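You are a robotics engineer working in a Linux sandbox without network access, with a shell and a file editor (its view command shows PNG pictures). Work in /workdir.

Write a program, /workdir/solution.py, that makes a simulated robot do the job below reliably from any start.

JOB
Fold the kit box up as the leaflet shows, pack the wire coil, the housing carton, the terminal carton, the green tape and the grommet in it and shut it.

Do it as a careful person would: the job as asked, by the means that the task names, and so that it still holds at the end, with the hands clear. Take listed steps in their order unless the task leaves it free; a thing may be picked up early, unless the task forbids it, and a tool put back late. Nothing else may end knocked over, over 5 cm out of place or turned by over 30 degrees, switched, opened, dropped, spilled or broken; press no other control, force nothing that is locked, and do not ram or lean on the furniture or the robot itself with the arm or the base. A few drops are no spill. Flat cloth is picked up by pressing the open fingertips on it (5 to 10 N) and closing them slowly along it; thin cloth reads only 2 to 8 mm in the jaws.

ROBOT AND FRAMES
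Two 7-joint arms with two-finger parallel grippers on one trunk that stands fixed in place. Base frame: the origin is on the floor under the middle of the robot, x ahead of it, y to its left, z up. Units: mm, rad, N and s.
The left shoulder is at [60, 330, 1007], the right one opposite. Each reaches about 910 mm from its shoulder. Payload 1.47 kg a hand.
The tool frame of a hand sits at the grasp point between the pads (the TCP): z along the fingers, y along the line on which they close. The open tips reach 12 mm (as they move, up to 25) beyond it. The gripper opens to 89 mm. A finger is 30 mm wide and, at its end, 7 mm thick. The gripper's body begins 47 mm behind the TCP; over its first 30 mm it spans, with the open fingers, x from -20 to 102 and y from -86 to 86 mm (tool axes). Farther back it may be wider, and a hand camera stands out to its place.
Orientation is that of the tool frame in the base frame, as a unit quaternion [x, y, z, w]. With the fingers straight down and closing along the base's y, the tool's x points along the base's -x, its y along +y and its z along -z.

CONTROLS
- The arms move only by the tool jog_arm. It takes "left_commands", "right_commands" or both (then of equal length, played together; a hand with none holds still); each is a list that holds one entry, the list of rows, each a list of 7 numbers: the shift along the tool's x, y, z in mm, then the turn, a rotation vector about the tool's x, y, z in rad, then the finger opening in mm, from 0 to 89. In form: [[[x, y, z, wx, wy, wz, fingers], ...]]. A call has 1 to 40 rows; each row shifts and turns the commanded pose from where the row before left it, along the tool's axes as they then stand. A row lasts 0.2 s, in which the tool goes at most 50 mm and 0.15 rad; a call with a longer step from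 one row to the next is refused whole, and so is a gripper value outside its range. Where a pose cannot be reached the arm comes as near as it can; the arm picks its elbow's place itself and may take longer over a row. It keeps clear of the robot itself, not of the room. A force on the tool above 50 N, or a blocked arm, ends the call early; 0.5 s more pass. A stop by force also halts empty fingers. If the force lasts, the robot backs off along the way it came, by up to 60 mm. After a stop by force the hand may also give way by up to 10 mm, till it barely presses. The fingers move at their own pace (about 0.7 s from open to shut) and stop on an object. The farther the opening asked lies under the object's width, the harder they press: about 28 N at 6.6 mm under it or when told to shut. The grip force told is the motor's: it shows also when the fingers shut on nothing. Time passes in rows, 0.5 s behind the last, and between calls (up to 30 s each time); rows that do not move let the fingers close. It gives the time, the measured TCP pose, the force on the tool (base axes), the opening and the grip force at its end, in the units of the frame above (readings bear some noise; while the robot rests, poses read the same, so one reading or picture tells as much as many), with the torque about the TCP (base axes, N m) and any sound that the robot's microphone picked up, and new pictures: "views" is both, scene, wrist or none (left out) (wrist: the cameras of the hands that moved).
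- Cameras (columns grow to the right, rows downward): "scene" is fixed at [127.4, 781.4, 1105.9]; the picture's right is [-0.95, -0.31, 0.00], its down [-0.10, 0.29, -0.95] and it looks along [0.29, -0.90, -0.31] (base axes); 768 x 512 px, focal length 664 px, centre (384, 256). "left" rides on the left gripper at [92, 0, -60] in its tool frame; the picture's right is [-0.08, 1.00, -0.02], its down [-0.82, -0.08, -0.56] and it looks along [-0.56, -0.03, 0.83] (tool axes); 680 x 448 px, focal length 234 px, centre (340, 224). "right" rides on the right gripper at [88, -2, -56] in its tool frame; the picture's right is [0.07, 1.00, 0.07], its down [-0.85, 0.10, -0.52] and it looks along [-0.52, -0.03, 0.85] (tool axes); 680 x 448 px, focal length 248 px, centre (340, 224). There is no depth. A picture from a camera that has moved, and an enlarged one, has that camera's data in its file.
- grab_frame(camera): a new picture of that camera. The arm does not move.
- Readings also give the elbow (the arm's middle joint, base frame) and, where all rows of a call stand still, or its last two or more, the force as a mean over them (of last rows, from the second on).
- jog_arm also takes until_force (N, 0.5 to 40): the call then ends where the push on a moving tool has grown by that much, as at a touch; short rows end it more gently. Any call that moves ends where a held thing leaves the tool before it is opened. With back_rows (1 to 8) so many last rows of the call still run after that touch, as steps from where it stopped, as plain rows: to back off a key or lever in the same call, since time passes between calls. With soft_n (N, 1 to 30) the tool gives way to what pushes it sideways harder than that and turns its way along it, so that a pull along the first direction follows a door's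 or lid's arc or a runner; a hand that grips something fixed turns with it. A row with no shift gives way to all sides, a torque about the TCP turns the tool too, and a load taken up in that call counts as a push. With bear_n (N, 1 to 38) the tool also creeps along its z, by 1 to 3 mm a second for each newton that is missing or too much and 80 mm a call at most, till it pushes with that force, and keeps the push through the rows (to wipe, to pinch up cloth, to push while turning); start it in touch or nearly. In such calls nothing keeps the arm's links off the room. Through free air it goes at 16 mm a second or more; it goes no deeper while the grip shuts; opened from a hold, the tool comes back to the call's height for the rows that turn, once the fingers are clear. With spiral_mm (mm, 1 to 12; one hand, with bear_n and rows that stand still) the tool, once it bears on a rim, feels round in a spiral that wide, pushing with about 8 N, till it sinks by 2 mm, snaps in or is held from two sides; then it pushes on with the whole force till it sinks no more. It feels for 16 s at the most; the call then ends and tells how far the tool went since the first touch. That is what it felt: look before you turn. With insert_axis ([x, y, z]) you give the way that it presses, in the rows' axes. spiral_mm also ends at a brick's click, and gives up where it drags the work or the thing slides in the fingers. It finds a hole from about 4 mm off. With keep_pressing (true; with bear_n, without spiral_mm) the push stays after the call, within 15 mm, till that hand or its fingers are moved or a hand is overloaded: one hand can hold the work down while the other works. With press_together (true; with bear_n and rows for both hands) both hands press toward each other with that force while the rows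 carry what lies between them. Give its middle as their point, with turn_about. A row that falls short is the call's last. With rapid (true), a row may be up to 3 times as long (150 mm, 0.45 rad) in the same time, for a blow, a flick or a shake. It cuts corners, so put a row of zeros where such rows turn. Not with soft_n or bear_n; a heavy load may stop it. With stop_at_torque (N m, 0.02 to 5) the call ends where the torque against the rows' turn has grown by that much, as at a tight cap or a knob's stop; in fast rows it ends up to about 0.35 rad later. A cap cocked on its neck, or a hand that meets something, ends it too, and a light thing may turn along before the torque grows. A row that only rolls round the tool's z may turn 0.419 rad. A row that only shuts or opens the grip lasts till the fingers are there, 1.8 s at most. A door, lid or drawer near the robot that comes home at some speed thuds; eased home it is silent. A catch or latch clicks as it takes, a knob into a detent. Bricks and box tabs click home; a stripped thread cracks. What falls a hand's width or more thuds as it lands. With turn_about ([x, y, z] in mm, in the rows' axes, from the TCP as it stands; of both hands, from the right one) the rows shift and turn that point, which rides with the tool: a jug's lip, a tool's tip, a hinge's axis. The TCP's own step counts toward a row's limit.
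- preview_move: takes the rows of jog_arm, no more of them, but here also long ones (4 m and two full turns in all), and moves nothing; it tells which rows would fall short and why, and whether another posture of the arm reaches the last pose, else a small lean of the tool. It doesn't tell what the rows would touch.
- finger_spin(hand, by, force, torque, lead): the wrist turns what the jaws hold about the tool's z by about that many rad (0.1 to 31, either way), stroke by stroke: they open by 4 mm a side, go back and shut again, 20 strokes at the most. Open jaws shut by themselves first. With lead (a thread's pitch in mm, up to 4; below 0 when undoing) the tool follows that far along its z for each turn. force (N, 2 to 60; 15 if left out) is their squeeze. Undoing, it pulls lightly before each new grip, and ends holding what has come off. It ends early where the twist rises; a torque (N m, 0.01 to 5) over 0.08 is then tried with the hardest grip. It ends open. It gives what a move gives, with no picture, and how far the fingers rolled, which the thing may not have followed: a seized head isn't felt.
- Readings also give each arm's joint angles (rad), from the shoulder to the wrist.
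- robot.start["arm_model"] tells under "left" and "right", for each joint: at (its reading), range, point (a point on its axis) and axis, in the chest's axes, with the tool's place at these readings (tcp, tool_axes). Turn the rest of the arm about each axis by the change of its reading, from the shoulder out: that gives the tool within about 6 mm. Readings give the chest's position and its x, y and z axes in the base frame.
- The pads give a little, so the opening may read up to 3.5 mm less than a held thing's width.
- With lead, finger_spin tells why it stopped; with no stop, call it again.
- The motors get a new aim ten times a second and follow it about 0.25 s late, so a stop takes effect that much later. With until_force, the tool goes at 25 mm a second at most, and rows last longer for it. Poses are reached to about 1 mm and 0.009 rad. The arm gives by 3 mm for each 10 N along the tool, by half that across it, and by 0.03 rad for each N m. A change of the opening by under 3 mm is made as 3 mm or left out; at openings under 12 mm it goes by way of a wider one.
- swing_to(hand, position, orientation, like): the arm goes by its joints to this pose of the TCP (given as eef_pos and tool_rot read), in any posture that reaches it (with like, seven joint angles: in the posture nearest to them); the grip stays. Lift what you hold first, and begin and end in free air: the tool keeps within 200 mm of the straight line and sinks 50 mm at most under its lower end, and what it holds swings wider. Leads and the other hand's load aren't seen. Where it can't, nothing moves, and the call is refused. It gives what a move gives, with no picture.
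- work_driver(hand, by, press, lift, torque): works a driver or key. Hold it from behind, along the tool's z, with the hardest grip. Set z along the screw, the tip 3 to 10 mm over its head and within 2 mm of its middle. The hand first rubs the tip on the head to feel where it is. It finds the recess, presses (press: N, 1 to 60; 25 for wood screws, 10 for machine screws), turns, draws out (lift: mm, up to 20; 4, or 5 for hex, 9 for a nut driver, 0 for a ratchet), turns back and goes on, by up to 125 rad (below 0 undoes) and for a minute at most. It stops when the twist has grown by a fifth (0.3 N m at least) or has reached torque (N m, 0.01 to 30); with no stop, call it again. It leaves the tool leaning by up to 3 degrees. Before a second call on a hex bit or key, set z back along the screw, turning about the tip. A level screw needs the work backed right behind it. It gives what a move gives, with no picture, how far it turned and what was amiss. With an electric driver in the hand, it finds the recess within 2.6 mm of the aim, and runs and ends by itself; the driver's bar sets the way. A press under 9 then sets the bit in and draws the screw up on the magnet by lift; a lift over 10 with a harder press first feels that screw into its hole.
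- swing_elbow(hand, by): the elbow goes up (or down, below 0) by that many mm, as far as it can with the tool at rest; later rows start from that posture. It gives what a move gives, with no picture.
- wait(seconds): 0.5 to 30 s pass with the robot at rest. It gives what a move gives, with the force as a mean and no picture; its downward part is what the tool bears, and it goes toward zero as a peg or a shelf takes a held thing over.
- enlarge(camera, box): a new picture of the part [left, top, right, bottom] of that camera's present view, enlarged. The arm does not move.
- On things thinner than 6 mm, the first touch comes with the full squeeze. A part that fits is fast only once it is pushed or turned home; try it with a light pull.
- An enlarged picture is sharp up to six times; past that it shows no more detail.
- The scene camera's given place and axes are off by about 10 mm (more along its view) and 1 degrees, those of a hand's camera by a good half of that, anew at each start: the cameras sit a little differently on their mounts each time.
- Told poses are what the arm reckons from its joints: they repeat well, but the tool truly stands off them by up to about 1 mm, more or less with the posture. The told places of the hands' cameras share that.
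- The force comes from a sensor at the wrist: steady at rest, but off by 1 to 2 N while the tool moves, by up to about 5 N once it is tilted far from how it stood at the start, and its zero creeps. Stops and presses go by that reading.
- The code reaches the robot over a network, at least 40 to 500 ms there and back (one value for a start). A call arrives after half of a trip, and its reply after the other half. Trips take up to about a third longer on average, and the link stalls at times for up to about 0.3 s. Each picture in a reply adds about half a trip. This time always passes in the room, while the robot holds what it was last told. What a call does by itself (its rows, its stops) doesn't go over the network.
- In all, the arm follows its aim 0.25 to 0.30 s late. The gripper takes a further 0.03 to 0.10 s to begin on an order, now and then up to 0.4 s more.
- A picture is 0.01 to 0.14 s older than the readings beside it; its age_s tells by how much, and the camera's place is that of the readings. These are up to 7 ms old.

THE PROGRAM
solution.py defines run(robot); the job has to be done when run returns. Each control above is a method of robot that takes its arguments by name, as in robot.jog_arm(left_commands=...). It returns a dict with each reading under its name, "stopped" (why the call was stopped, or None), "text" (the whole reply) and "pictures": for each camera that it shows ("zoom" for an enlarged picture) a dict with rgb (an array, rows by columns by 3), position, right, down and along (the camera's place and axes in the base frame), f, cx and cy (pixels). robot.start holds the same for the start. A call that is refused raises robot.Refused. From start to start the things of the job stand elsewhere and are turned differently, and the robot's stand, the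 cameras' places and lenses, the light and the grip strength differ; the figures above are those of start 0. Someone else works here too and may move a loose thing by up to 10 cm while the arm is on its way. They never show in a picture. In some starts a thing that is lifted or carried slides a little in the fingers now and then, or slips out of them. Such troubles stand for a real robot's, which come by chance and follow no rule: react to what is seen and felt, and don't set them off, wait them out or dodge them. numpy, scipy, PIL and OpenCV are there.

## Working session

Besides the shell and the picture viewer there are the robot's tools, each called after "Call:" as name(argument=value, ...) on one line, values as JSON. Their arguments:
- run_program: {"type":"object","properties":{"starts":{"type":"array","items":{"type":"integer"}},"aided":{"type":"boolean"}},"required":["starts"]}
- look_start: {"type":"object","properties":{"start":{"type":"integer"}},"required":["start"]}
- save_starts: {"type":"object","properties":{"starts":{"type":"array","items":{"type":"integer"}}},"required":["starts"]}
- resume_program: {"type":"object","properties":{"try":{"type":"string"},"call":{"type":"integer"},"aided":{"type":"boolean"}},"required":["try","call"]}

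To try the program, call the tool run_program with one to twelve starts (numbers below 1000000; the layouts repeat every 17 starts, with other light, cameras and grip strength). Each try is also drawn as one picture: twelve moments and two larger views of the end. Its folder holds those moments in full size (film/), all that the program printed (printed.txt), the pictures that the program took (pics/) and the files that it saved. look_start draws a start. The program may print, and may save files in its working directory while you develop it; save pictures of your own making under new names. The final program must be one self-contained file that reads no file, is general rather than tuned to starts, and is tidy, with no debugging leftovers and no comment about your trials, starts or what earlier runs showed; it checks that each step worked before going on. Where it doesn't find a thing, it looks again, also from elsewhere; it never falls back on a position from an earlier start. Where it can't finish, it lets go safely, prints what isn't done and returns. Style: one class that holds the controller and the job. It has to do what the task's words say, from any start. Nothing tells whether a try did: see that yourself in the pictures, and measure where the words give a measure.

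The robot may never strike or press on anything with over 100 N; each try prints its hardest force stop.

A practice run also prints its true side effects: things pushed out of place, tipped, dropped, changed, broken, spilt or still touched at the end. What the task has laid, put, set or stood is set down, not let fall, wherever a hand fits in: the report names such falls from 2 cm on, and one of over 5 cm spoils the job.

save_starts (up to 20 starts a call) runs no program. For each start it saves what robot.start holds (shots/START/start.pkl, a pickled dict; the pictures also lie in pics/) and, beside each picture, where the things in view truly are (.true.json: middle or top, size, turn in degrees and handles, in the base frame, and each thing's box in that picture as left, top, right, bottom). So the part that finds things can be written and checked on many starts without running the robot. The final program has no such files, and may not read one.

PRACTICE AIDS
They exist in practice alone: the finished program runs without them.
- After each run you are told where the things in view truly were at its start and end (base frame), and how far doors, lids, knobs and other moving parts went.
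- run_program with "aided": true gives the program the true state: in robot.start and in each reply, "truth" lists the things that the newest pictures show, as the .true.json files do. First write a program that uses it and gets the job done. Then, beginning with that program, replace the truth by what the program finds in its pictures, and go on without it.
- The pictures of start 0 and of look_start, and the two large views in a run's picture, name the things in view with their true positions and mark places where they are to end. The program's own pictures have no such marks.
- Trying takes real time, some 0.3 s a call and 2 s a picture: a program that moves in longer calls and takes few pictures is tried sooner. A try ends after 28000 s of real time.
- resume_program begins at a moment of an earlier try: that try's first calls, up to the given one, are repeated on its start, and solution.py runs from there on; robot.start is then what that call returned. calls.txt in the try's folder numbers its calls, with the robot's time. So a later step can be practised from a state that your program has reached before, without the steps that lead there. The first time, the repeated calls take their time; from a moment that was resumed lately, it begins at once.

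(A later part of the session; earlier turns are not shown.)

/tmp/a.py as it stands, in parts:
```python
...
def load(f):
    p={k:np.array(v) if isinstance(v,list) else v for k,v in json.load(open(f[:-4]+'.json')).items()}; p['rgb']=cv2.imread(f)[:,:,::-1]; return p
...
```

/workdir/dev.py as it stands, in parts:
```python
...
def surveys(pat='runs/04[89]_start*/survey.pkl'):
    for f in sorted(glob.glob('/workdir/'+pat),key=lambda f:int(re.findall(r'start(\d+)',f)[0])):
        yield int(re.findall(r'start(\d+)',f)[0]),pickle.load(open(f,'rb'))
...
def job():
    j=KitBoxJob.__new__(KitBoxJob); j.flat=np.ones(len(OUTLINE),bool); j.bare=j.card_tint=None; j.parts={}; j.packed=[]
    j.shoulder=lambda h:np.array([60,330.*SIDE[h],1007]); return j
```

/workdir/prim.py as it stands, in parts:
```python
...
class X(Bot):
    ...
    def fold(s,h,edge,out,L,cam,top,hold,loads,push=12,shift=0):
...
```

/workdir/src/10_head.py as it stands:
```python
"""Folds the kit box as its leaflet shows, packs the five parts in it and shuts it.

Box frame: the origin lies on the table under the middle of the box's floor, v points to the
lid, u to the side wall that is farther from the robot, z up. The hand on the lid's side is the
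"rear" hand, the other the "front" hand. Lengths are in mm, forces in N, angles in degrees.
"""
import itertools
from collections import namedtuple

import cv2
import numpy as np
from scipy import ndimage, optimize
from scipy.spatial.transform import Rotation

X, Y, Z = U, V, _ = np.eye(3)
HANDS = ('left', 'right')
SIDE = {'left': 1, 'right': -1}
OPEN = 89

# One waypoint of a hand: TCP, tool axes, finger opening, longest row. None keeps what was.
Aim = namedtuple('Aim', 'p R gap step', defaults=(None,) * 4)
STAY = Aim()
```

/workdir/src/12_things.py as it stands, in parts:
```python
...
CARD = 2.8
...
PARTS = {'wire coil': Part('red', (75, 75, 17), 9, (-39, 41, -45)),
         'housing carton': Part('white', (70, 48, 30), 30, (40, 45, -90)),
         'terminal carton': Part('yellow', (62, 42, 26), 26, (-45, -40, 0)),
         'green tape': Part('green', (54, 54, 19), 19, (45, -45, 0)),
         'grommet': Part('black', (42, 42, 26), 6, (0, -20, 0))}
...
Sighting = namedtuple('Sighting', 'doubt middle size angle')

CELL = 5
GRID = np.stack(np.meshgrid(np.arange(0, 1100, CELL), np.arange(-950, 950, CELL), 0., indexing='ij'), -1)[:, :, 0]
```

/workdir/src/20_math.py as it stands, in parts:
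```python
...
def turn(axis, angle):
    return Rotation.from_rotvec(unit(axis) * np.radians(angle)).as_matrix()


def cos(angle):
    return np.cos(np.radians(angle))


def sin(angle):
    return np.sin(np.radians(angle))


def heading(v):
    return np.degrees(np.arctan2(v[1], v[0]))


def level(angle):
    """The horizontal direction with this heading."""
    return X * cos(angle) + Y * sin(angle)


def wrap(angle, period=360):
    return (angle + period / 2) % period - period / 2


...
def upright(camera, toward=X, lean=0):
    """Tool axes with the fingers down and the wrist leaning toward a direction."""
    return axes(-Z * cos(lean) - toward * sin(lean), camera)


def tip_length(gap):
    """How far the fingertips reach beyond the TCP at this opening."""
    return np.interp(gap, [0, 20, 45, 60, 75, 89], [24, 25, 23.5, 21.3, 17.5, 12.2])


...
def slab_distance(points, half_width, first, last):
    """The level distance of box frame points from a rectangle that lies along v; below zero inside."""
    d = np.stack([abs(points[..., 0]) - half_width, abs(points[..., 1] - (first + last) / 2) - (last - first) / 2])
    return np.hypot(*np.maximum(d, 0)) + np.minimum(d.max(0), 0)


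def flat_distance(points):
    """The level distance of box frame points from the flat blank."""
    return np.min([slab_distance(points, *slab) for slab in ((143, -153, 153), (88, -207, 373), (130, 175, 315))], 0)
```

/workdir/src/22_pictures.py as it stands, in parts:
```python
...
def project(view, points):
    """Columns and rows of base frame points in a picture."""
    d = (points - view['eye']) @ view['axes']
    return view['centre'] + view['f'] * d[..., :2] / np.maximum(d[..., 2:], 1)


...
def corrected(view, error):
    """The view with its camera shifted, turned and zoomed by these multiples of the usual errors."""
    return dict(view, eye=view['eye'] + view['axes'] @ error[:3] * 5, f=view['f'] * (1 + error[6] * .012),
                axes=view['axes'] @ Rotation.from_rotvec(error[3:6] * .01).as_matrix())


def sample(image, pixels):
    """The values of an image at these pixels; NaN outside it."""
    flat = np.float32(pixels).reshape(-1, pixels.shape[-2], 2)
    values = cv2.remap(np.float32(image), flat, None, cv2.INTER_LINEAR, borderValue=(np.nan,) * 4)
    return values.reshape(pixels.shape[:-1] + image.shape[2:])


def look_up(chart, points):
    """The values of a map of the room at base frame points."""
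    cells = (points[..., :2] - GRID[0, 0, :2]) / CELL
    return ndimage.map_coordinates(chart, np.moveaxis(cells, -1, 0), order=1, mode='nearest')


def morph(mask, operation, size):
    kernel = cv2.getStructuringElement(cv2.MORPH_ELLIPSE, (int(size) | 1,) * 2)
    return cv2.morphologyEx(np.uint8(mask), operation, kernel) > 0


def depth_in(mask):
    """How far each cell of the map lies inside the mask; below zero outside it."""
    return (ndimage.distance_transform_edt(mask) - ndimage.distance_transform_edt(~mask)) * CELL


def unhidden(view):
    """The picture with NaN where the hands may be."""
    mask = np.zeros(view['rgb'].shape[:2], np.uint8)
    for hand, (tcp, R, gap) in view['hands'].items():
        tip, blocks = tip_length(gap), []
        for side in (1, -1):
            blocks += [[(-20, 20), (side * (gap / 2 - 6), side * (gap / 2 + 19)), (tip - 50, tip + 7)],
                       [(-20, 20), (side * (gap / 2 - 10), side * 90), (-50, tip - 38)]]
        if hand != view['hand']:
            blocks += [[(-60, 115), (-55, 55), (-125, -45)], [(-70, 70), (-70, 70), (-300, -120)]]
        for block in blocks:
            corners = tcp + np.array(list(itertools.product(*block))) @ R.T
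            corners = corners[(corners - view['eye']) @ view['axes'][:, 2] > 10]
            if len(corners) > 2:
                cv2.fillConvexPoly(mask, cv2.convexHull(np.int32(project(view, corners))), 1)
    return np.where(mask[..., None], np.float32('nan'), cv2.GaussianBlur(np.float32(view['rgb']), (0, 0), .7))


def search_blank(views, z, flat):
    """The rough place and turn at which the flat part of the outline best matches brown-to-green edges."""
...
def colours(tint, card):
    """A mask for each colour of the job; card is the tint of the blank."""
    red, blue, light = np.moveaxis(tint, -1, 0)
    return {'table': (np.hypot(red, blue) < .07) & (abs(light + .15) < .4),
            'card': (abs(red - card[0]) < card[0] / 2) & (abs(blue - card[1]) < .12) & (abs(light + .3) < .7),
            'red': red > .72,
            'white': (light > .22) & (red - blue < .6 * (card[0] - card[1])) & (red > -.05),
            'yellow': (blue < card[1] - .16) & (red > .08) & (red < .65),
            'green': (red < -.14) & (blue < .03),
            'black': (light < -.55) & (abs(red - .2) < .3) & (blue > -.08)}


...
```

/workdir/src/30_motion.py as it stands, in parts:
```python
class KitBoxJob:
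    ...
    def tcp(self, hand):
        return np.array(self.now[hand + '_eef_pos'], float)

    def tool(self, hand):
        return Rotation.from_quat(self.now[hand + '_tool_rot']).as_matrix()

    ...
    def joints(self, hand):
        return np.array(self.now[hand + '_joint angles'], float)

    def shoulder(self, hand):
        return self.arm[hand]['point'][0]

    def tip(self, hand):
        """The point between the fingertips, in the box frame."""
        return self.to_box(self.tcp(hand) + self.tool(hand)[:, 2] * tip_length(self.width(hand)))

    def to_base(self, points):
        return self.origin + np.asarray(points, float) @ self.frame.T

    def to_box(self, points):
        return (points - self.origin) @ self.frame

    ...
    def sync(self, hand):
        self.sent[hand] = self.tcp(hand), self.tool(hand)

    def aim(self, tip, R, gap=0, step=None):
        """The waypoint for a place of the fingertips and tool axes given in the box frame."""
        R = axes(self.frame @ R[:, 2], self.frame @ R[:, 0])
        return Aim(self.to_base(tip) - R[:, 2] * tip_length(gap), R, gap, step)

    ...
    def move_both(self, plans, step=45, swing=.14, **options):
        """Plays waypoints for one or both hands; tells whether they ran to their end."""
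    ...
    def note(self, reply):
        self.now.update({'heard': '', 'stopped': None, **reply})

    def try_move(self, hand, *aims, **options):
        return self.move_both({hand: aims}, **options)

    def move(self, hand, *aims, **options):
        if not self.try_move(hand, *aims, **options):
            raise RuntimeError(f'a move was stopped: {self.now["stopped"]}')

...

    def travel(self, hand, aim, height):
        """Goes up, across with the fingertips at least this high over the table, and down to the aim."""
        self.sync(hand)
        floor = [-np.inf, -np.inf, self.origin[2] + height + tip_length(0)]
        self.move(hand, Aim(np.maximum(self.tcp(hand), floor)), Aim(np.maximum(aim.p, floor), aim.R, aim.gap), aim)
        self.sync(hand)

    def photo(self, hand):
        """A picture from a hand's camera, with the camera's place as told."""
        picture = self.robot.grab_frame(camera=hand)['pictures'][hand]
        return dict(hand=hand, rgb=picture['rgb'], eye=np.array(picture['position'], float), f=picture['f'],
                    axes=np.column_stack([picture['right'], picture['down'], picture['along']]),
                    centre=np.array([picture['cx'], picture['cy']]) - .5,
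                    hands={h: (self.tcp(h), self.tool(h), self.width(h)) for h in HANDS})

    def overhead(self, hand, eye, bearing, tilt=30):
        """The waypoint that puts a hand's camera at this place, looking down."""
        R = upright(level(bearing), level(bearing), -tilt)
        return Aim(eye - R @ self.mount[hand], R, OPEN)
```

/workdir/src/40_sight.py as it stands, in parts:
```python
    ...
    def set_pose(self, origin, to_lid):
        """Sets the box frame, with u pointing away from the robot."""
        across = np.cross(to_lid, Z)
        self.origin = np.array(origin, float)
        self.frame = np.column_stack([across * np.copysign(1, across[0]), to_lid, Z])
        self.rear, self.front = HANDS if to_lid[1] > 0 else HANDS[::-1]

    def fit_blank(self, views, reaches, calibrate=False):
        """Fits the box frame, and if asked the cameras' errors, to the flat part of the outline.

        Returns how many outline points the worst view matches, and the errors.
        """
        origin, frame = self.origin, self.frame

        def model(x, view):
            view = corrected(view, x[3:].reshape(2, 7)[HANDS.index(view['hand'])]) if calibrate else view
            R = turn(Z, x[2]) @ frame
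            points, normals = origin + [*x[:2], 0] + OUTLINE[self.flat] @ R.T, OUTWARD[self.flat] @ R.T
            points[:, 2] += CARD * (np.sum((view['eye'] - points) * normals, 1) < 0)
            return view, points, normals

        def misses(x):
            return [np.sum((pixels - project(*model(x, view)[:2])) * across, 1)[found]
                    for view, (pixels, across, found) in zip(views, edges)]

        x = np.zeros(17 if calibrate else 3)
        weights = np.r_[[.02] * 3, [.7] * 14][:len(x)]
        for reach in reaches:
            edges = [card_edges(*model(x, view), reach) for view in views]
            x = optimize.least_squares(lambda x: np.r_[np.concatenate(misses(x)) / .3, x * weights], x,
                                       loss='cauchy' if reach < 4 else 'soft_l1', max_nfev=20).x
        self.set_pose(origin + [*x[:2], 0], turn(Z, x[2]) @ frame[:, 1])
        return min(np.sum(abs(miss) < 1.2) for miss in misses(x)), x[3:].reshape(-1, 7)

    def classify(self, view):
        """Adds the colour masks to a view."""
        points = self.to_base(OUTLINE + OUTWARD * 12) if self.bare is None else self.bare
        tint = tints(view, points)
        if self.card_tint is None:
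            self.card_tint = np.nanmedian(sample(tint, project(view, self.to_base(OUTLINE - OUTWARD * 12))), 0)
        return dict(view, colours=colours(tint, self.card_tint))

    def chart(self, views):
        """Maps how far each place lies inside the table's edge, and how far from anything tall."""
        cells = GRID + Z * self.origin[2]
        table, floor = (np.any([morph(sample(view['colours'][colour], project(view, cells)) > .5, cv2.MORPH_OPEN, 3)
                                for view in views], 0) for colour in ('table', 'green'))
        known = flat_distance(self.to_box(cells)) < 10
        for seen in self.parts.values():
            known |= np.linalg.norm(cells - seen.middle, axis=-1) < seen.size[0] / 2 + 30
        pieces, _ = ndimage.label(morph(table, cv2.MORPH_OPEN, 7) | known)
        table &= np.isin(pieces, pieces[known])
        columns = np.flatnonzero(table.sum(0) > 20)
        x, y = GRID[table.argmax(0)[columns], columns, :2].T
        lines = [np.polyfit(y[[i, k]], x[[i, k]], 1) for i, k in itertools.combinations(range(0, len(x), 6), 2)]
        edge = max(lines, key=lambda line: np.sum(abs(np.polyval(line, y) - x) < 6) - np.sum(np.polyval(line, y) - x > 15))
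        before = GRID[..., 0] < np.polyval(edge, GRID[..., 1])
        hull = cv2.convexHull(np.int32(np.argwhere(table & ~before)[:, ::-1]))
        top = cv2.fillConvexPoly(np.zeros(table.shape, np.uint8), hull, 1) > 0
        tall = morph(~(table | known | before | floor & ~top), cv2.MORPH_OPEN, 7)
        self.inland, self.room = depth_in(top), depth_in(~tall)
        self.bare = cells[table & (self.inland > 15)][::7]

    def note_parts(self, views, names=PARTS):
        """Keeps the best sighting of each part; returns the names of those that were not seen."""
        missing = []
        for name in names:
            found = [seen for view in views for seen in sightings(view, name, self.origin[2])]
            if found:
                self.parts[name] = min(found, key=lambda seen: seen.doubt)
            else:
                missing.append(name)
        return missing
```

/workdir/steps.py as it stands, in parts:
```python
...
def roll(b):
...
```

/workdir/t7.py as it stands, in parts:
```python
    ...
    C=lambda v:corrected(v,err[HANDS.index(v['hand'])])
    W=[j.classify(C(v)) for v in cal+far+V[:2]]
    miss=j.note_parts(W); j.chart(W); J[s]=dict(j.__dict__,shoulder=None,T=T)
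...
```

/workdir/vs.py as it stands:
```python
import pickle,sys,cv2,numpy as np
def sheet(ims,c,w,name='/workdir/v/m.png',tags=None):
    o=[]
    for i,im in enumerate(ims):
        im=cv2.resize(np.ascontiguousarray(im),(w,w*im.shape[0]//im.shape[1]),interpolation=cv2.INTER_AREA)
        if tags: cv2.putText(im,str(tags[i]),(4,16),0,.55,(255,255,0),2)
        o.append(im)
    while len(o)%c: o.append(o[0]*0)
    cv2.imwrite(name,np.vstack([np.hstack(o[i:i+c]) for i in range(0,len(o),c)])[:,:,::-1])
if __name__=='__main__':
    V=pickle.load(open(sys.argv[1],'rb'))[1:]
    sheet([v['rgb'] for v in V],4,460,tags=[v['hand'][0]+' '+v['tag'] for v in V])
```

```bash
cd /workdir && cat > t8.py <<'EOF'
import os; os.environ['OMP_NUM_THREADS']='1'; os.environ['OPENBLAS_NUM_THREADS']='1'
import numpy as np,time
from scipy import optimize
A=np.radians(np.arange(0,360,3)); D=np.c_[np.cos(A),np.sin(A)]
def sup(c,a,L,W,r=0): return D@c+abs(np.cos(A-a))*L/2+abs(np.sin(A-a))*W/2+r
def clear(x,dims,neck):
    x=x.reshape(5,3); it=[]; out=[]
    for i,(u,v,a) in enumerate(x):
        c=np.array([u,v]); a=np.radians(a); f=np.array([-np.sin(a),np.cos(a)]); L,w=dims[i]
        s=sup(c,a,L,w) if L else sup(c,0,0,0,w/2)
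        fs=[sup(c+k*f*(w/2+6.5),a,31,13) for k in ((1,) if i==0 else () if i==4 and neck else (1,-1))]
        m=0 if i in(0,4) else 4
        out+=[np.array([87-m,92-m/2,87-m,86-m])-s[::30]]+[np.array([89,91,89,89])-g[::30] for g in fs]
        if it:
            O=np.array(it); out+=[-(O+s).min(1)+1]+[-(O+g).min(1)+1 for g in fs]
        it.append(np.roll(s,60))
    return np.concatenate(out)
if __name__=='__main__':
  rng=np.random.default_rng(1); R=[]; t0=time.time()
  while time.time()-t0<900:
    x=np.r_[np.c_[rng.uniform(-50,50,(5,2)),rng.uniform(-180,180,5)].ravel(),-20]; x[5]=rng.choice([0,90]); x[8]=rng.choice([0,90])
    k=rng.integers(0,2,3); dims=[(0,85),(74,51)[::1-2*k[0]],(65,44)[::1-2*k[1]],(0,57),(0,44)]
    b=[(None,None)]*16; b[5]=(x[5],x[5]); b[8]=(x[8],x[8])
    r=optimize.minimize(lambda x:-x[-1]*10,x,bounds=b,constraints=dict(type='ineq',fun=lambda x:clear(x[:-1],dims,k[2])-x[-1]),method='SLSQP',options=dict(maxiter=70))
    R.append((clear(r.x[:-1],dims,k[2]).min(),tuple(k),r.x[:-1]))
  R.sort(key=lambda r:-r[0]); print(len(R))
  for key in sorted({r[1] for r in R}):
    for c,k,x in [r for r in R if r[1]==key][:3]: print(*k,'%.1f'%c,x.reshape(5,3).round().astype(int).tolist())
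EOF
nohup python3 t8.py > v/pack.txt 2>&1 &
cd /workdir && python3 - <<'EOF'
p='src/30_motion.py'; s=open(p).read()
s=s[:s.index('    def travel(')]
s=s.replace("""        self.rear, self.front = HANDS
        self.origin, self.frame = np.array([0., 0, 740]), np.eye(3)
""","""        self.set_pose([0, 0, 740], Y)
        self.flat = np.ones(len(OUTLINE), bool)
        self.bare = self.card_tint = self.inland = self.room = None
        self.parts, self.folded = {}, False
""")
s+='''    def travel(self, hand, aim, height):
        """Goes up, across with the fingertips at least this high over the table, and down to the aim."""
        self.sync(hand)
        floor = [-np.inf, -np.inf, self.origin[2] + height + tip_length(0)]
        self.move(hand, Aim(np.maximum(self.tcp(hand), floor)), Aim(np.maximum(aim.p, floor), aim.R, aim.gap), aim)

    def touch(self, hand, depth, step=1.5, force=2):
        """Goes down by up to this depth; tells whether the hand met something."""
        return not self.try_move(hand, Aim(self.sent[hand][0] - Z * depth), step=step, until_force=force)

    def park(self, *hands):
        """Puts the hands up beside the work, with the elbows over the shoulders."""
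        for hand in hands:
            self.travel(hand, Aim(np.array([480, 390 * SIDE[hand], self.origin[2] + 320]), upright(X), OPEN), 220)
            q = self.joints(hand)
            if abs(q[2]) > .4:
                self.note(self.robot.swing_to(
                    hand=hand, position=self.now[hand + '_eef_pos'], orientation=self.now[hand + '_tool_rot'],
                    like=[float(angle) for angle in (q[0] + q[2], q[1], 0, q[3], 0, q[5], q[6])]))
                self.sync(hand)

    def reach(self, hand, points):
        return np.linalg.norm((points - self.shoulder(hand))[..., :2], axis=-1)

    def bearing(self, hand, point):
        return heading(point - self.shoulder(hand))

    def nearer(self, point):
        return min(HANDS, key=lambda hand: self.reach(hand, point))

    def ease(self, hand, point):
        """The lean toward the shoulder that a downward hand needs to get to a far point."""
        return turn(level(self.bearing(hand, point) - 90), max(0, self.reach(hand, point) - REACH) / 4.5)
'''
open(p,'w').write(s)
p='src/10_head.py'; s=open(p).read()
s=s.replace("OPEN = 89\n","OTHER = {'left': 'right', 'right': 'left'}\nOPEN = 89\nREACH = 690\n"); open(p,'w').write(s)
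p='src/40_sight.py'; s=open(p).read()
s=s.replace('''sight

''','''sight

    def photo(self, hand):
        """A view from a hand's camera."""
        picture = self.robot.grab_frame(camera=hand)['pictures'][hand]
        view = dict(hand=hand, rgb=picture['rgb'], eye=np.array(picture['position'], float), f=picture['f'],
                    axes=np.column_stack([picture['right'], picture['down'], picture['along']]),
                    centre=np.array([picture['cx'], picture['cy']]) - .5,
                    hands={h: (self.tcp(h), self.tool(h), self.width(h)) for h in HANDS})
        view = corrected(view, self.lens_error[hand])
        return dict(view, clear=unhidden(view))

    def overhead(self, hand, eye, bearing, tilt):
        """The waypoint that puts a hand's camera at this place; at a tilt of 30 it looks straight down."""
        R = upright(level(bearing), level(bearing), -tilt)
        return Aim(eye - R @ self.mount[hand], R, OPEN)

    def look_down(self, hand, point, height=280):
        """A view from right above a point of the table."""
        reach, bearing = self.reach(hand, point), self.bearing(hand, point)
        eye = point + level(bearing) * (np.clip(reach, 430, 850) - reach) + Z * height
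        self.travel(hand, self.overhead(hand, eye, bearing, np.interp(reach, [430, 600], [0, 30])), 175)
        return self.photo(hand)

''',1)
s+='''
    def locate(self, hand, view=None):
        """Measures where the box lies now."""
        pose = self.origin, self.frame[:, 1]
        for attempt in range(3):
            if attempt == 2:
                self.move(hand, Aim(self.tcp(hand) + Z * 100))
            view = view if view and attempt < 2 else self.photo(hand)
            if attempt:
                origin, yaw = search_blank([view], self.origin[2], self.flat)
                self.set_pose(origin, level(yaw + 90))
            if self.fit_blank([view], (12, 6, 3))[0] > .6:
                return
            self.set_pose(*pose)
        raise RuntimeError('the box is not to be seen')

    def wide_views(self):
        self.move_both({hand: [self.overhead(hand, np.array([590, 290 * SIDE[hand], self.origin[2] + 450]), 0, 25)]
                        for hand in HANDS})
        return [self.photo(hand) for hand in HANDS]

    def survey(self):
        """Finds the blank, feels the table's height, calibrates the cameras and maps the table."""
        self.move_both({hand: [Aim(np.maximum(self.tcp(hand), [0, -np.inf, 1060])),
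                               Aim(np.array([470, 250 * SIDE[hand], 1090]))] for hand in HANDS})
        first = [self.photo(hand) for hand in HANDS]
        for _ in range(3):
            wide, close, heights = self.wide_views(), [], []
            origin, yaw = search_blank(wide, self.origin[2], self.flat)
            self.set_pose(origin, level(yaw + 90))
            self.park(*HANDS)
            for hand in HANDS:
                middle = self.to_base([0, 85, 0])
                bearing = self.bearing(hand, middle)
                self.travel(hand, Aim(self.origin + Z * 60, upright(level(bearing)), 0), 150)
                if not self.touch(hand, 70, step=3, force=3):
                    raise RuntimeError('the table was not felt')
                heights.append(self.tip(hand)[2] - CARD)
                for side in (bearing - 80, bearing + 80):
                    self.travel(hand, self.overhead(hand, middle + level(side) * 50 + Z * 300, side, 20), 100)
                    close.append(self.photo(hand))
                self.park(hand)
            self.origin[2] += np.mean(heights)
            match, errors = self.fit_blank(wide + close, (14, 7, 3, 3), calibrate=True)
            if match > .6 and np.ptp(heights) < 2.5:
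                break
        else:
            raise RuntimeError('the blank was not found')
        self.lens_error = dict(zip(HANDS, errors))
        views = [self.classify(corrected(view, self.lens_error[view['hand']])) for view in close + wide + first]
        missing = self.note_parts(views)
        self.chart(views)
        for name in missing:
            views += self.seek(name)
            self.chart(views)

    def seek(self, name):
        """Looks over the table, piece by piece, until a part is seen; returns the views."""
        places = [np.array([x, y, self.origin[2]]) for y in (-400, 400, -130, 130) for x in (500, 700)]
        if name in self.parts:
            places.sort(key=lambda place: np.linalg.norm(place - self.parts[name].middle))
        views = []
        for place in places:
            hand = self.nearer(place)
            self.park(OTHER[hand])
            views.append(self.classify(self.look_down(hand, place, 420)))
            if not self.note_parts(views[-1:], [name]):
                return views
        raise RuntimeError(f'the {name} is not to be seen')
'''
s=s.replace("Returns how many outline points the worst view matches, and the errors.","Returns the share of the visible outline that matches in the worst view, and the errors.")
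s=s.replace("""        return min(np.sum(abs(miss) < 1.2) for miss in misses(x)), x[3:].reshape(-1, 7)
""","""        visible = [np.isfinite(sample(view['clear'], pixels)[:, 0]).sum() for view, (pixels, _, _) in zip(views, edges)]
        return min(np.sum(abs(miss) < 1.5) / max(n, 50) for miss, n in zip(misses(x), visible)), x[3:].reshape(-1, 7)
""")
open(p,'w').write(s)
EOF
cat > src/50_handling.py <<'EOF'

    # ------------------------------------------------------------------ handling the parts

    def part_distance(self, points, but=None):
        """The level distance of base frame points from the nearest part."""
        distance = np.full(points.shape[:-1], np.inf)
        for name, seen in self.parts.items():
            if name != but:
                local = (points - seen.middle) @ turn(Z, seen.angle)
                length, width = np.divide(seen.size, 2)
                distance = np.minimum(distance, slab_distance(local, length, -width, width) if 'carton' in name
                                      else np.linalg.norm(local[..., :2], axis=-1) - length)
        return distance

    def best_grip(self, hand, name, folded):
        """The grip with the most room round the hand, if the box is folded or flat. The coil is taken by its wall."""
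        seen = self.parts[name]
        bearing = self.bearing(hand, seen.middle)
        oblong = seen.size[0] > 1.25 * seen.size[1] or 'carton' in name
        width = seen.size[1] * (.32 if name == 'wire coil' else 1)
        offsets = np.array([1, -1]) * (seen.size[1] - width) / 2 if name == 'wire coil' else [0]
        grips = []
        for angle, offset, play in itertools.product(range(0, 360, 180 if oblong else 15), offsets, (20, 10)):
            angle += seen.angle
            spot = seen.middle + level(angle + 90) * offset
            R = self.ease(hand, spot) @ upright(level(angle))
            gap = min(OPEN, width + play)
            fingers = spot + np.array([(x, side * (gap / 2 + y), 0) for x in (-15, 0, 15) for y in (0, 13)
                                       for side in (1, -1)]) @ R.T
            body = spot + np.array([(x, side * y, -70) for x, y in ((0, 86), (112, 35), (-57, 30)) for side in (1, -1)]) @ R.T
            low, high = self.part_distance(fingers, name).min(), look_up(self.room, body).min() + 10
            if folded:
                low = min(low, abs(slab_distance(self.to_box(fingers), 91, -93, 92)).min() - 3)
                high = min(high, slab_distance(self.to_box(body), 90, 150, 315).min() - 10)
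            room = min(low - 2, high / 3, 140 - abs(wrap(angle - bearing)))
            worth = min(room, 8) + play / 4 - abs(wrap(angle - bearing)) / 60 - 60 * abs(R[2, 1])
            grips.append(Grip(worth, room, spot, R, gap, width))
        return max(grips, key=lambda grip: grip.worth)
EOF
cat > src/60_layout.py <<'EOF'

    # ------------------------------------------------------------------ making room

    def swept_distance(self, points, origin, frame):
        """How far points are from the blank on its way to a pose, and from the fingers that lift its edges there."""
        angle = wrap(heading(frame[:, 1]) - heading(self.frame[:, 1]))
        local = (points - origin) @ frame
        distances = [slab_distance(local, 185, -50, 70), slab_distance(local, 45, -245, 0)]
        for t in np.linspace(0, 1, 7):
            between = self.origin + (origin - self.origin) * t
            distances.append(flat_distance((points - between) @ turn(Z, angle * t) @ self.frame))
        return np.min(distances, 0)

    def in_the_way(self, origin, frame):
        distances = self.swept_distance(np.array([seen.middle for seen in self.parts.values()]), origin, frame)
        return [name for name, distance in zip(self.parts, distances) if distance < self.parts[name].size[0] / 2 + 10]

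    def strain(self, origins, frame):
        """By how many mm these poses lack table under the box, room for the hands and reach."""
        def at(*points):
            return origins[:, None] + np.array([(u, v, 0) for u, v in points]) @ frame.T

        needs = [25 - look_up(self.inland, at((-92, -97), (-92, 97), (-40, -215), (-40, 330))),
                 50 - look_up(self.room, at(*[(205, v) for v in range(-160, 161, 40)], (0, -300), (100, -230),
                                            *[(u, v) for u in (-160, -80, 0, 80, 160) for v in range(220, 621, 80)])),
                 self.reach(self.front, at((140, -130), (50, 50))) - REACH,
                 self.reach(self.rear, at((140, 130), (50, -50))) - REACH,
                 np.minimum(*(self.reach(hand, at((175, 10))) for hand in HANDS)) + 15 - REACH,
                 350 - self.reach(self.front, at((-165, 10), (0, -225))),
                 380 - self.reach(self.rear, at((0, 450), (0, 600))),
                 abs(at((0, 650))[..., 1]) - 640]
        return sum(need.max(1).clip(0) for need in needs)

    def work_pose(self):
        """The nearest pose of the blank in which both hands can do every fold."""
        origins = self.origin + np.array(list(itertools.product(range(-150, 151, 10), range(-300, 301, 20), [0])))
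        skew = wrap(heading(self.frame[:, 1]) - 90, 180)
        options = []
        for angle in range(-100, 101, 4):
            if abs(skew + angle) < 22:
                frame = turn(Z, angle) @ self.frame
                shift = np.linalg.norm(origins - self.origin, axis=1) + 3 * abs(angle)
                cost = self.strain(origins, frame) + shift / 25 + 8 * (shift > 0) + max(0, abs(skew + angle) - 12)
                options += [(cost[i] + 5 * len(self.in_the_way(origins[i], frame)), origins[i], frame)
                            for i in np.argsort(cost)[:40]]
        return min(options, key=lambda option: option[0])[1:]
EOF
python3 - <<'EOF'
p='/workdir/src/12_things.py'; s=open(p).read()
s=s.replace("\n\nCELL = 5","\n# A way to take a part: its merit, the room left, the place on the table, tool axes, opening, the part's width.\nGrip = namedtuple('Grip', 'worth room spot R gap width')\n\nCELL = 5"); open(p,'w').write(s)
EOF
cat > t9.py <<'EOF'
from dev import *
ims=[]; J=pickle.load(open('v/jobs.pkl','rb'))
for s,d in J.items():
    j=job(); d.pop('shoulder'); j.__dict__.update(d); t0=time.time()
    for k in PARTS:
        t=j.T[k]; j.parts[k]=Sighting(0,np.array([*t['centre'][:2],j.origin[2]]),t.get('size',[80,80])[:2],t.get('yaw',0))
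    o,f=j.work_pose(); sk=lambda f:wrap(heading(f[:,1])-90,180)
    way=j.in_the_way(o,f)
    print(s,j.origin[:2].round(),round(sk(j.frame)),'->',o[:2].round(),round(sk(f)),'strain %.0f -> %.0f'%(j.strain(j.origin[None],j.frame)[0],j.strain(o[None],f)[0]),way,'%.1fs'%(time.time()-t0),end=' ')
    im=np.zeros(GRID.shape,'u1'); im[j.inland>0]=60,100,70; im[j.room<0]=150,40,40; G=GRID+Z*o[2]
    im[flat_distance(j.to_box(G))<0]=110,90,60; j.set_pose(o,f[:,1]); im[abs(flat_distance(j.to_box(G)))<4]=255,255,0; im[j.part_distance(G)<0]=255
    print([(k[:4],round(g.room),round(j.reach(h,g.spot))) for k in PARTS for h in [j.nearer(j.parts[k].middle)] for g in [j.best_grip(h,k,True)] if g.room<4 or j.reach(h,g.spot)>690])
    ims.append(im[::-1,::-1])
sheet(ims,5,380,tags=list(J))
EOF
python3 t9.py
```

```text
0 [ 412. -159.] 0 -> [452. -99.] -8 strain 136 -> 17 ['green tape'] 0.2s [('gree', 1, 392)]
5 [ 552. -133.] 1 -> [ 482. -113.] -3 strain 169 -> 30 ['terminal carton'] 0.2s [('wire', 24, 731)]
18 [516. -93.] 44 -> [496. -73.] -16 strain 550 -> 40 ['housing carton'] 0.2s []
19 [ 532. -202.] -17 -> [ 502. -102.] -5 strain 155 -> 36 ['housing carton', 'grommet'] 0.2s [('wire', 46, 699), ('hous', -8, 607), ('grom', -5, 489)]
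20 [632. -17.] 14 -> [512. -97.] 6 strain 330 -> 24 ['housing carton', 'terminal carton', 'green tape'] 0.2s [('wire', 32, 722)]
21 [557. -79.] 23 -> [537. -59.] -9 strain 254 -> 59 ['grommet'] 0.2s [('gree', 31, 751), ('grom', -2, 457)]
23 [ 479. -121.] -10 -> [489. -61.] -14 strain 60 -> 37 [] 0.2s []
24 [580. -77.] 4 -> [520. -97.] -4 strain 112 -> 8 ['terminal carton'] 0.2s [('grom', 35, 775)]
25 [620.  25.] 50 -> [540.  25.] 18 strain 615 -> 87 [] 0.2s []
27 [ 641. -123.] 0 -> [521. -83.] -4 strain 351 -> 70 [] 0.2s [('wire', 15, 748), ('term', 31, 694)]
28 [457. -83.] -11 -> [ 467. -123.] -11 strain 105 -> 67 ['housing carton', 'terminal carton'] 0.2s []
30 [620. 152.] -6 -> [510.  92.] -2 strain 289 -> 0 ['housing carton', 'grommet'] 0.2s [('grom', -6, 484)]
32 [ 510. -156.] -6 -> [ 490. -116.] -10 strain 133 -> 86 ['grommet'] 0.2s [('grom', 2, 426)]
33 [611.  30.] -7 -> [511. -90.] 1 strain 336 -> 32 ['housing carton', 'grommet'] 0.2s []
```

View /workdir/v/m.png

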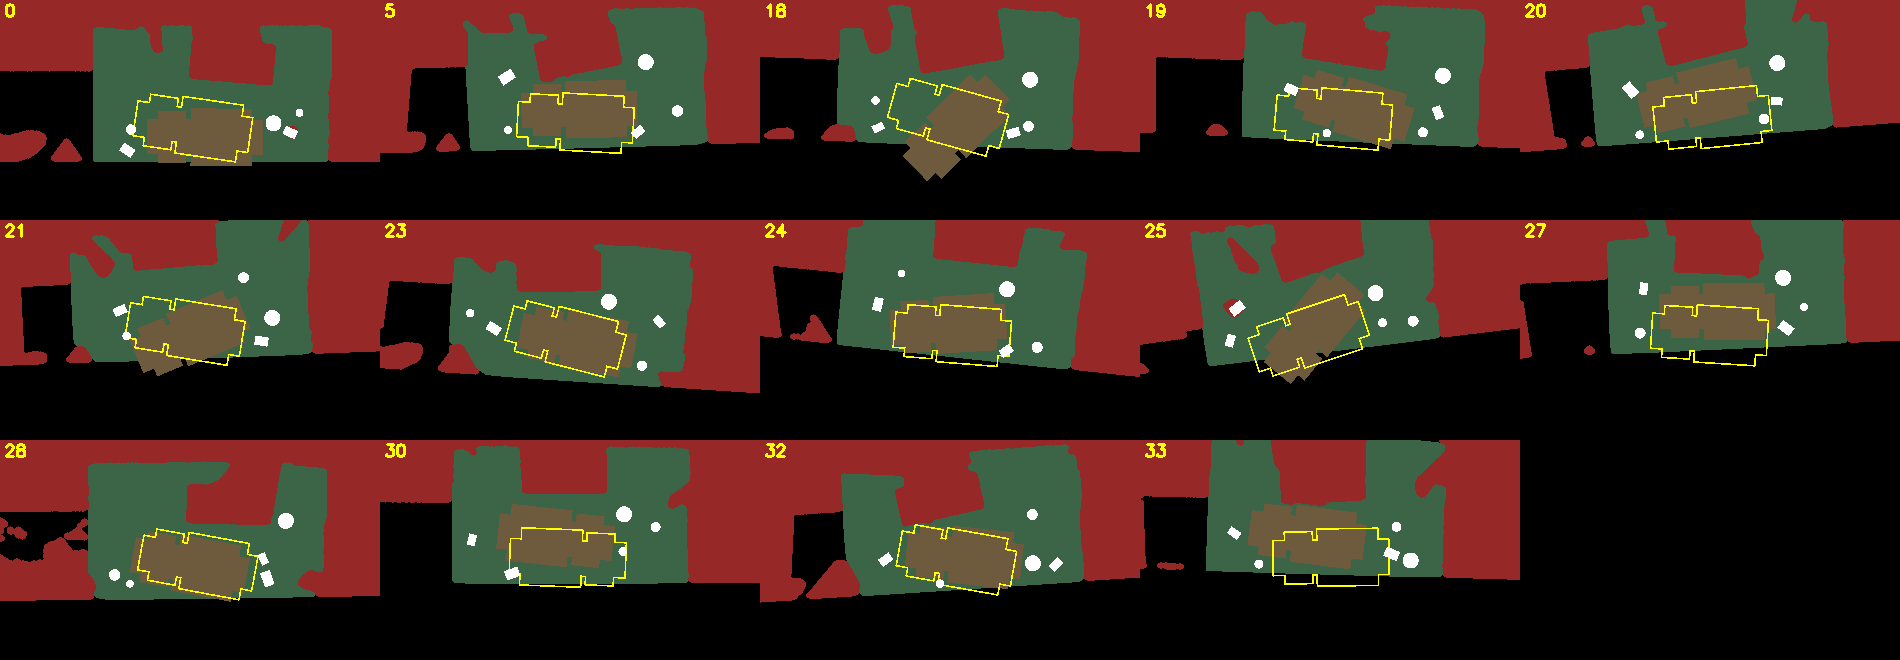

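```bash
cd /workdir && cat > t10.py <<'EOF'
from dev import *
ims=[]
for s,V in surveys():
    if s in(0,30,33): ims+=[v['rgb'] for v in V if v['tag']=='far' and v['hand']==('left' if s==0 else 'right')]
    if s==24: ims+=[v['rgb'] for v in V if v['tag']=='near']+[cv2.resize(cv2.imread(glob.glob('shots/24/pics/*scene.png')[0])[...,::-1],(680,448))]
sheet(ims,3,680)
EOF
python3 t10.py
```

```text
(no output)
```

View /workdir/v/m.png

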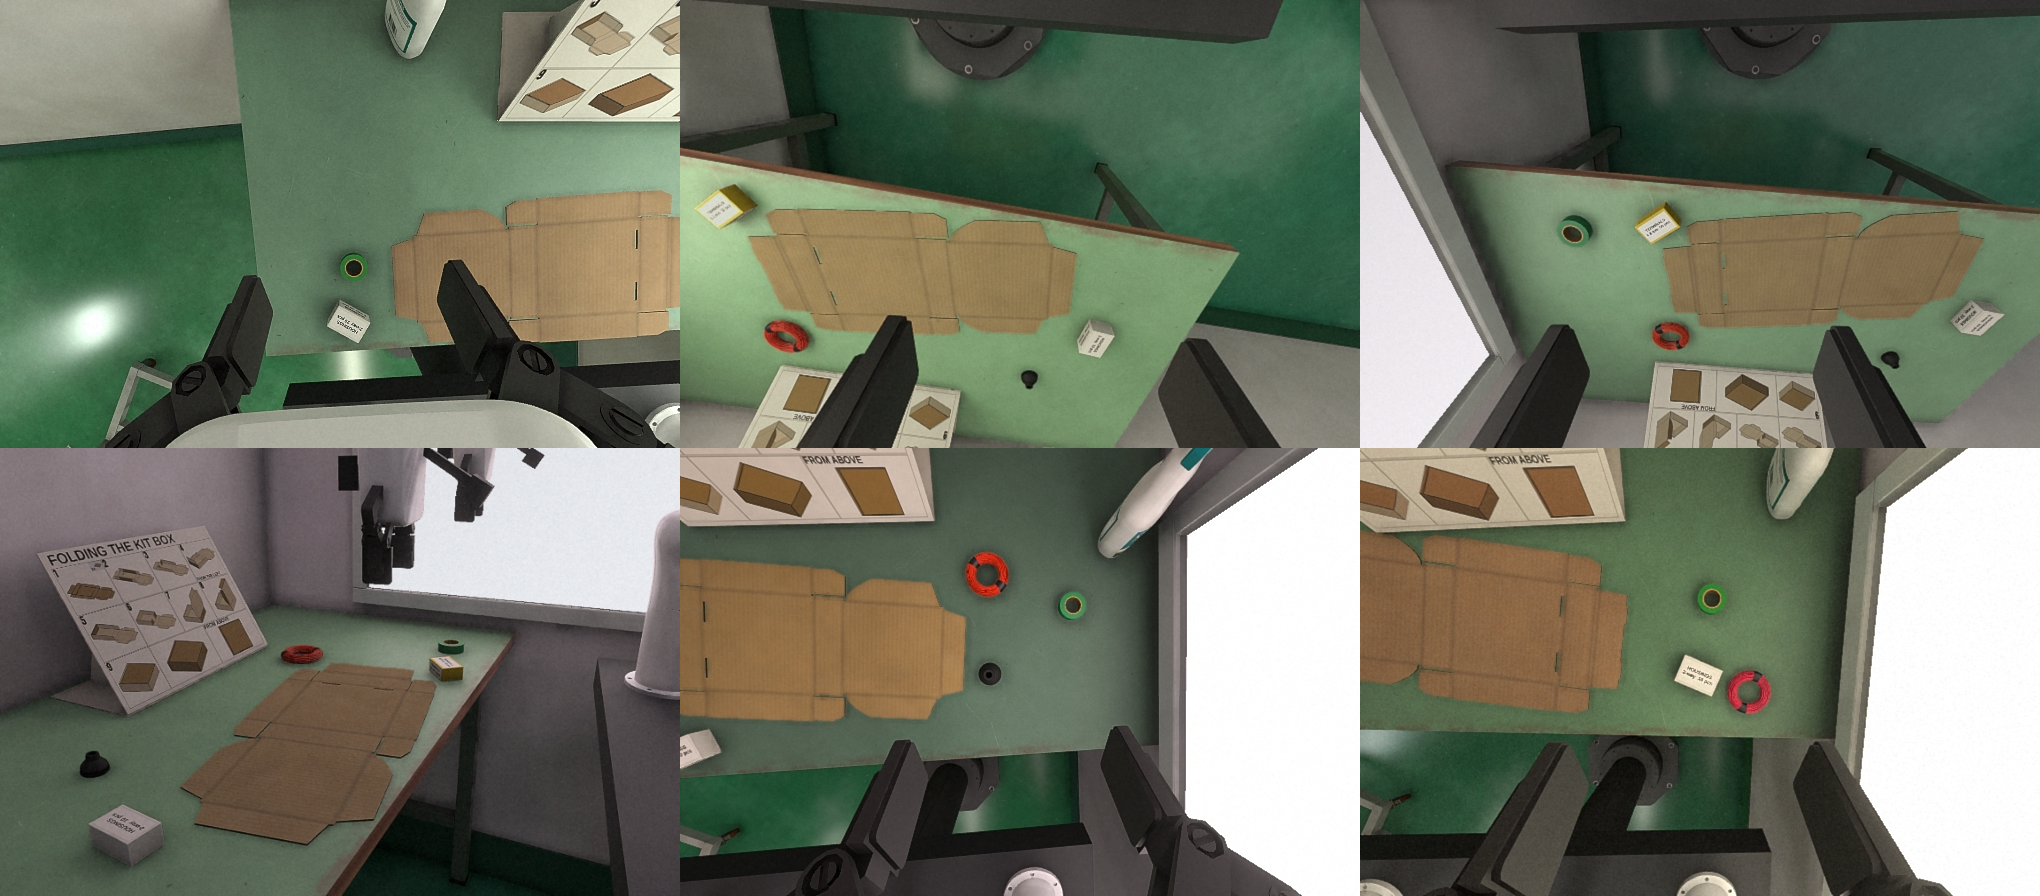

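```bash
cd /workdir && python3 - <<'EOF'
p='src/22_pictures.py'; s=open(p).read()
s=s.replace("tip, blocks = tip_length(gap), []","tip, blocks = tip_length(gap), [[(-25, 25), (-55, 55), (-70, -42)]]")
s=s.replace("""            'card': (abs""","""            'floor': (red < .05) & (blue < .2),
            'card': (abs""")
open(p,'w').write(s)
p='src/40_sight.py'; s=open(p).read()
a=s.index("    def chart("); b=s.index("    def note_parts(")
s=s[:a]+'''    def chart(self, views):
        """Maps how far each place lies inside the table's edge, and how far from anything tall."""
        cells = GRID + Z * self.origin[2]

        def seen(mask_of):
            return np.any([morph(sample(mask_of(view), project(view, cells)) > .5, cv2.MORPH_OPEN, 3)
                           for view in views], 0)

        table = seen(lambda view: view['colours']['table'])
        known = (flat_distance(self.to_box(cells)) < 10) | (self.part_distance(cells) < 30)
        pieces, _ = ndimage.label(morph(table, cv2.MORPH_OPEN, 7) | known)
        table &= np.isin(pieces, pieces[known])
        before = GRID[..., 0] < np.polyval(near_edge(table), GRID[..., 1])
        hull = cv2.convexHull(np.int32(np.argwhere(table & ~before)[:, ::-1]))
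        top = cv2.fillConvexPoly(np.zeros(table.shape, np.uint8), hull, 1) > 0
        walls = seen(lambda view: np.isfinite(view['clear'][..., 0])) & ~seen(lambda view: view['colours']['floor'])
        tall = morph(np.where(top, ~(table | known), walls & ~before), cv2.MORPH_OPEN, 7)
        pieces, _ = ndimage.label(tall)
        self.inland = depth_in(top)
        self.room = depth_in(~np.isin(pieces, pieces[tall & (self.inland > -20)]))
        self.bare = cells[table & (self.inland > 15)][::7]

'''+s[b:]
open(p,'w').write(s)
p='src/22_pictures.py'; s=open(p).read()
s=s.replace('''def unhidden(view):''','''def near_edge(mask):
    """The straight line, x over y, that bounds a region of the map toward the robot."""
    columns = np.flatnonzero(mask.sum(0) > 20)
    x, y = GRID[mask.argmax(0)[columns], columns, :2].T
    lines = [np.polyfit(y[[i, k]], x[[i, k]], 1) for i, k in itertools.combinations(range(0, len(x), 6), 2)]
    return max(lines, key=lambda line: np.sum(abs(np.polyval(line, y) - x) < 6) - np.sum(np.polyval(line, y) > x + 15))


def unhidden(view):''')
open(p,'w').write(s)
p='src/60_layout.py'; s=open(p).read()
a=s.index("    def strain("); b=s.index("    def work_pose(")
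s=s[:a]+'''    def strain(self, origins, frame):
        """How much these poses lack table under the box, room for the hands and reach."""
        def at(*points):
            return origins[:, None] + np.array([(u, v, 0) for u, v in points]) @ frame.T

        lacks = [(3, 22 - look_up(self.inland, at((-92, -97), (-92, 97), (-40, -215), (-20, 330)))),
                 (3, 45 - look_up(self.room, at((195, -30), (195, 15), (195, 60), (160, -150), (160, 150), (100, 250),
                                                (0, -300), (60, 400), (40, 500), (20, 600), (0, 650)))),
                 (.1, 110 - look_up(self.room, at(*[(170, v) for v in range(-200, 501, 70)], (0, 620)))),
                 (2, np.minimum(*(self.reach(hand, at((165, 10))) for hand in HANDS)) + 10 - REACH),
                 (.3, self.reach(self.front, at((140, -130), (50, 50))) - REACH),
                 (.3, self.reach(self.rear, at((140, 130), (50, -50))) - REACH),
                 (.3, 330 - self.reach(self.front, at((-165, 10), (0, -225)))),
                 (.3, 380 - self.reach(self.rear, at((0, 450), (0, 600))))]
        return sum(weight * lack.max(1).clip(0) for weight, lack in lacks)

'''+s[b:]
s=s.replace("+ max(0, abs(skew + angle) - 12)","+ max(0, abs(skew + angle) - 10)").replace("range(-300, 301, 20)","range(-300, 301, 15)")
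open(p,'w').write(s)
EOF
sed -i 's/W=\[j.classify(C(v)) for v in cal+far+V\[:2\]\]/W=[j.classify(C(v)) for v in cal+far+V[2:4]]/' t7.py; python3 t7.py 2>/dev/null | cut -c1-150; python3 t9.py; cat v/pack.txt
```

```text
0 [3. 3.] 0 0.7727272727272727 [-0.3 -1.2] -0.07 | 1 0.2(+12+8); 5 1.5(+0+0 a0); 8 0.1(+2+2 a-1); 2 1.2(+1+1); 0 0.2(-1-2); 1.4 1.5s
5 [ 3. -9.] 1 0.5492227979274611 [-0.2 -1.1] -0.10 | 0 3.5(+2-0); 3 1.1(+1+0 a-0); 3 2.9(+2+2 a0); -- 2.9(+2+1); 2 1.5(-2-2); 1.5 1.9s
18 [-1.  8.] 0 0.6113207547169811 [-0.6  0.5] -0.04 | 2 1.7(+8+4); 2 1.5(+5+3 a0); 4 1.6(+1+3 a0); 3 1.4(+4+2); 0 1.7(-2-2); 1.3 1.6s
19 [-3.  2.] -1 0.8478260869565217 [-0.2  0. ] -0.16 | 1 0.6(+7+3); 1 0.9(+0+0 a0); -- 0.8(+1+1 a0); 8 1.0(+1+0); 1 0.8(-1-2); 1.3 1.1s
20 [ 3. -4.] 0 0.6964980544747081 [ 0.1 -1. ] -0.08 | 1 0.4(+2-1); 3 2.1(+1+1 a-0); 1 0.1(+1+0 a0); 1 0.3(+1+1); 3 1.0(-1-2); 1.3 1.5s
21 [-1. 10.] -1 0.6894977168949772 [0.7 0.6] 0.08 | 1 1.8(+4-0); 1 1.1(+1+0 a-0); 1 1.0(-0+1 a0); 4 2.1(+1+0); 2 1.3(-1-1); 1.4 1.7s
23 [5. 1.] 0 0.8379629629629629 [-0.7 -0.1] -0.16 | 1 0.0(+2+0); 2 1.1(+0+1 a0); 4 2.2(+2+5 a-1); 4 2.9(+6+2); 3 1.2(-1-1); 1.3 1.5s
24 [-10.   6.] 1 0.8711340206185567 [-0.2 -0.5] 0.14 | 1 0.6(+12+9); 2 0.4(-1-1 a0); 3 1.5(+5+2 a-0); 7 0.6(+1-0); 2 0.8(-1-1); 1.4 1.6s
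25 [-1.  0.] 0 0.3674418604651163 [-0.6  0. ] 0.79 | 2 4.4(+4+1); 29 5.2(-1-0 a1); 21 3.4(+2+2 a1); 17 4.2(-0-0); 3 3.8(-3-3); 1.4 1.6s
27 [ 5. -3.] 0 0.8947368421052632 [ 0.6 -0.4] 0.08 | 2 1.4(+4+2); 2 1.7(+0+1 a0); 4 0.9(+2+2 a-0); 1 0.7(-0-0); 1 1.4(-1-1); 1.3 1.4s
28 [ 3. -7.] 0 0.8984962406015038 [-0.3  0.2] -0.15 | 2 0.6(+11+8); 3 0.8(-1-0 a0); 5 1.0(+2+1 a-0); 3 1.0(+3+2); 1 0.6(-1-1); 1.3 1.3s
30 [6. 4.] 0 0.8758389261744967 [0.7 0.2] -0.14 | 1 1.1(+4+1); 1 1.3(+1+1 a-0); 5 0.4(+2+2 a0); 3 1.0(+2+1); 1 0.4(-1-2); 1.4 1.3s
32 [-1.  1.] 0 0.8164251207729468 [-0.9 -0.6] -0.05 | 1 1.4(+1-2); 1 2.0(+0+1 a0); 11 0.6(+1+1 a-1); 4 1.2(+0-1); 3 1.6(-1-2); 1.5 1.7s
33 [9. 0.] 1 0.8657407407407407 [ 0.1 -0.3] 0.05 | 1 0.7(+5+2); 1 1.1(-0+0 a-0); 7 0.9(+2+3 a-0); 1 0.6(+1-0); 2 1.5(-3-3); 1.4 1.5s
0 [ 412. -159.] 0 -> [ 442. -129.] -8 strain 29 -> 6 [] 0.2s []
5 [ 552. -133.] 1 -> [ 482. -118.] 5 strain 217 -> 5 ['terminal carton'] 0.2s [('wire', 22, 731)]
18 [516. -93.] 44 -> [506. -93.] 8 strain 540 -> 2 ['housing carton'] 0.2s []
19 [ 532. -202.] -17 -> [502. -97.] -5 strain 119 -> 3 ['housing carton', 'grommet'] 0.2s [('wire', 34, 699), ('hous', -8, 607), ('grom', -4, 489)]
20 [632. -17.] 14 -> [522.  43.] 6 strain 452 -> 2 ['housing carton', 'grommet'] 0.2s [('wire', 32, 722), ('hous', 1, 591), ('grom', -13, 364)]
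21 [557. -79.] 23 -> [527.  26.] 11 strain 120 -> 0 ['grommet'] 0.2s [('term', -3, 585), ('gree', 31, 751), ('grom', -13, 457)]
23 [ 479. -121.] -10 -> [ 469. -106.] 2 strain 8 -> 1 [] 0.2s []
24 [580. -77.] 4 -> [520. -92.] -4 strain 125 -> 1 ['terminal carton'] 0.2s [('grom', 35, 775)]
25 [620.  25.] 50 -> [550.  85.] 10 strain 532 -> 22 [] 0.2s [('hous', -2, 610)]
27 [ 641. -123.] 0 -> [561. 147.] 8 strain 434 -> 29 ['green tape'] 0.2s [('wire', 15, 748), ('term', 18, 694), ('gree', -5, 472)]
28 [457. -83.] -11 -> [427. -68.] -3 strain 81 -> 3 ['grommet'] 0.2s [('grom', -4, 321)]
30 [620. 152.] -6 -> [500. 107.] -6 strain 290 -> 2 ['housing carton', 'grommet'] 0.2s [('grom', -1, 484)]
32 [ 510. -156.] -6 -> [ 470. -111.] 2 strain 72 -> 7 ['grommet'] 0.2s [('grom', -13, 426)]
33 [611.  30.] -7 -> [ 541. -105.] -7 strain 502 -> 19 ['housing carton'] 0.2s []
```

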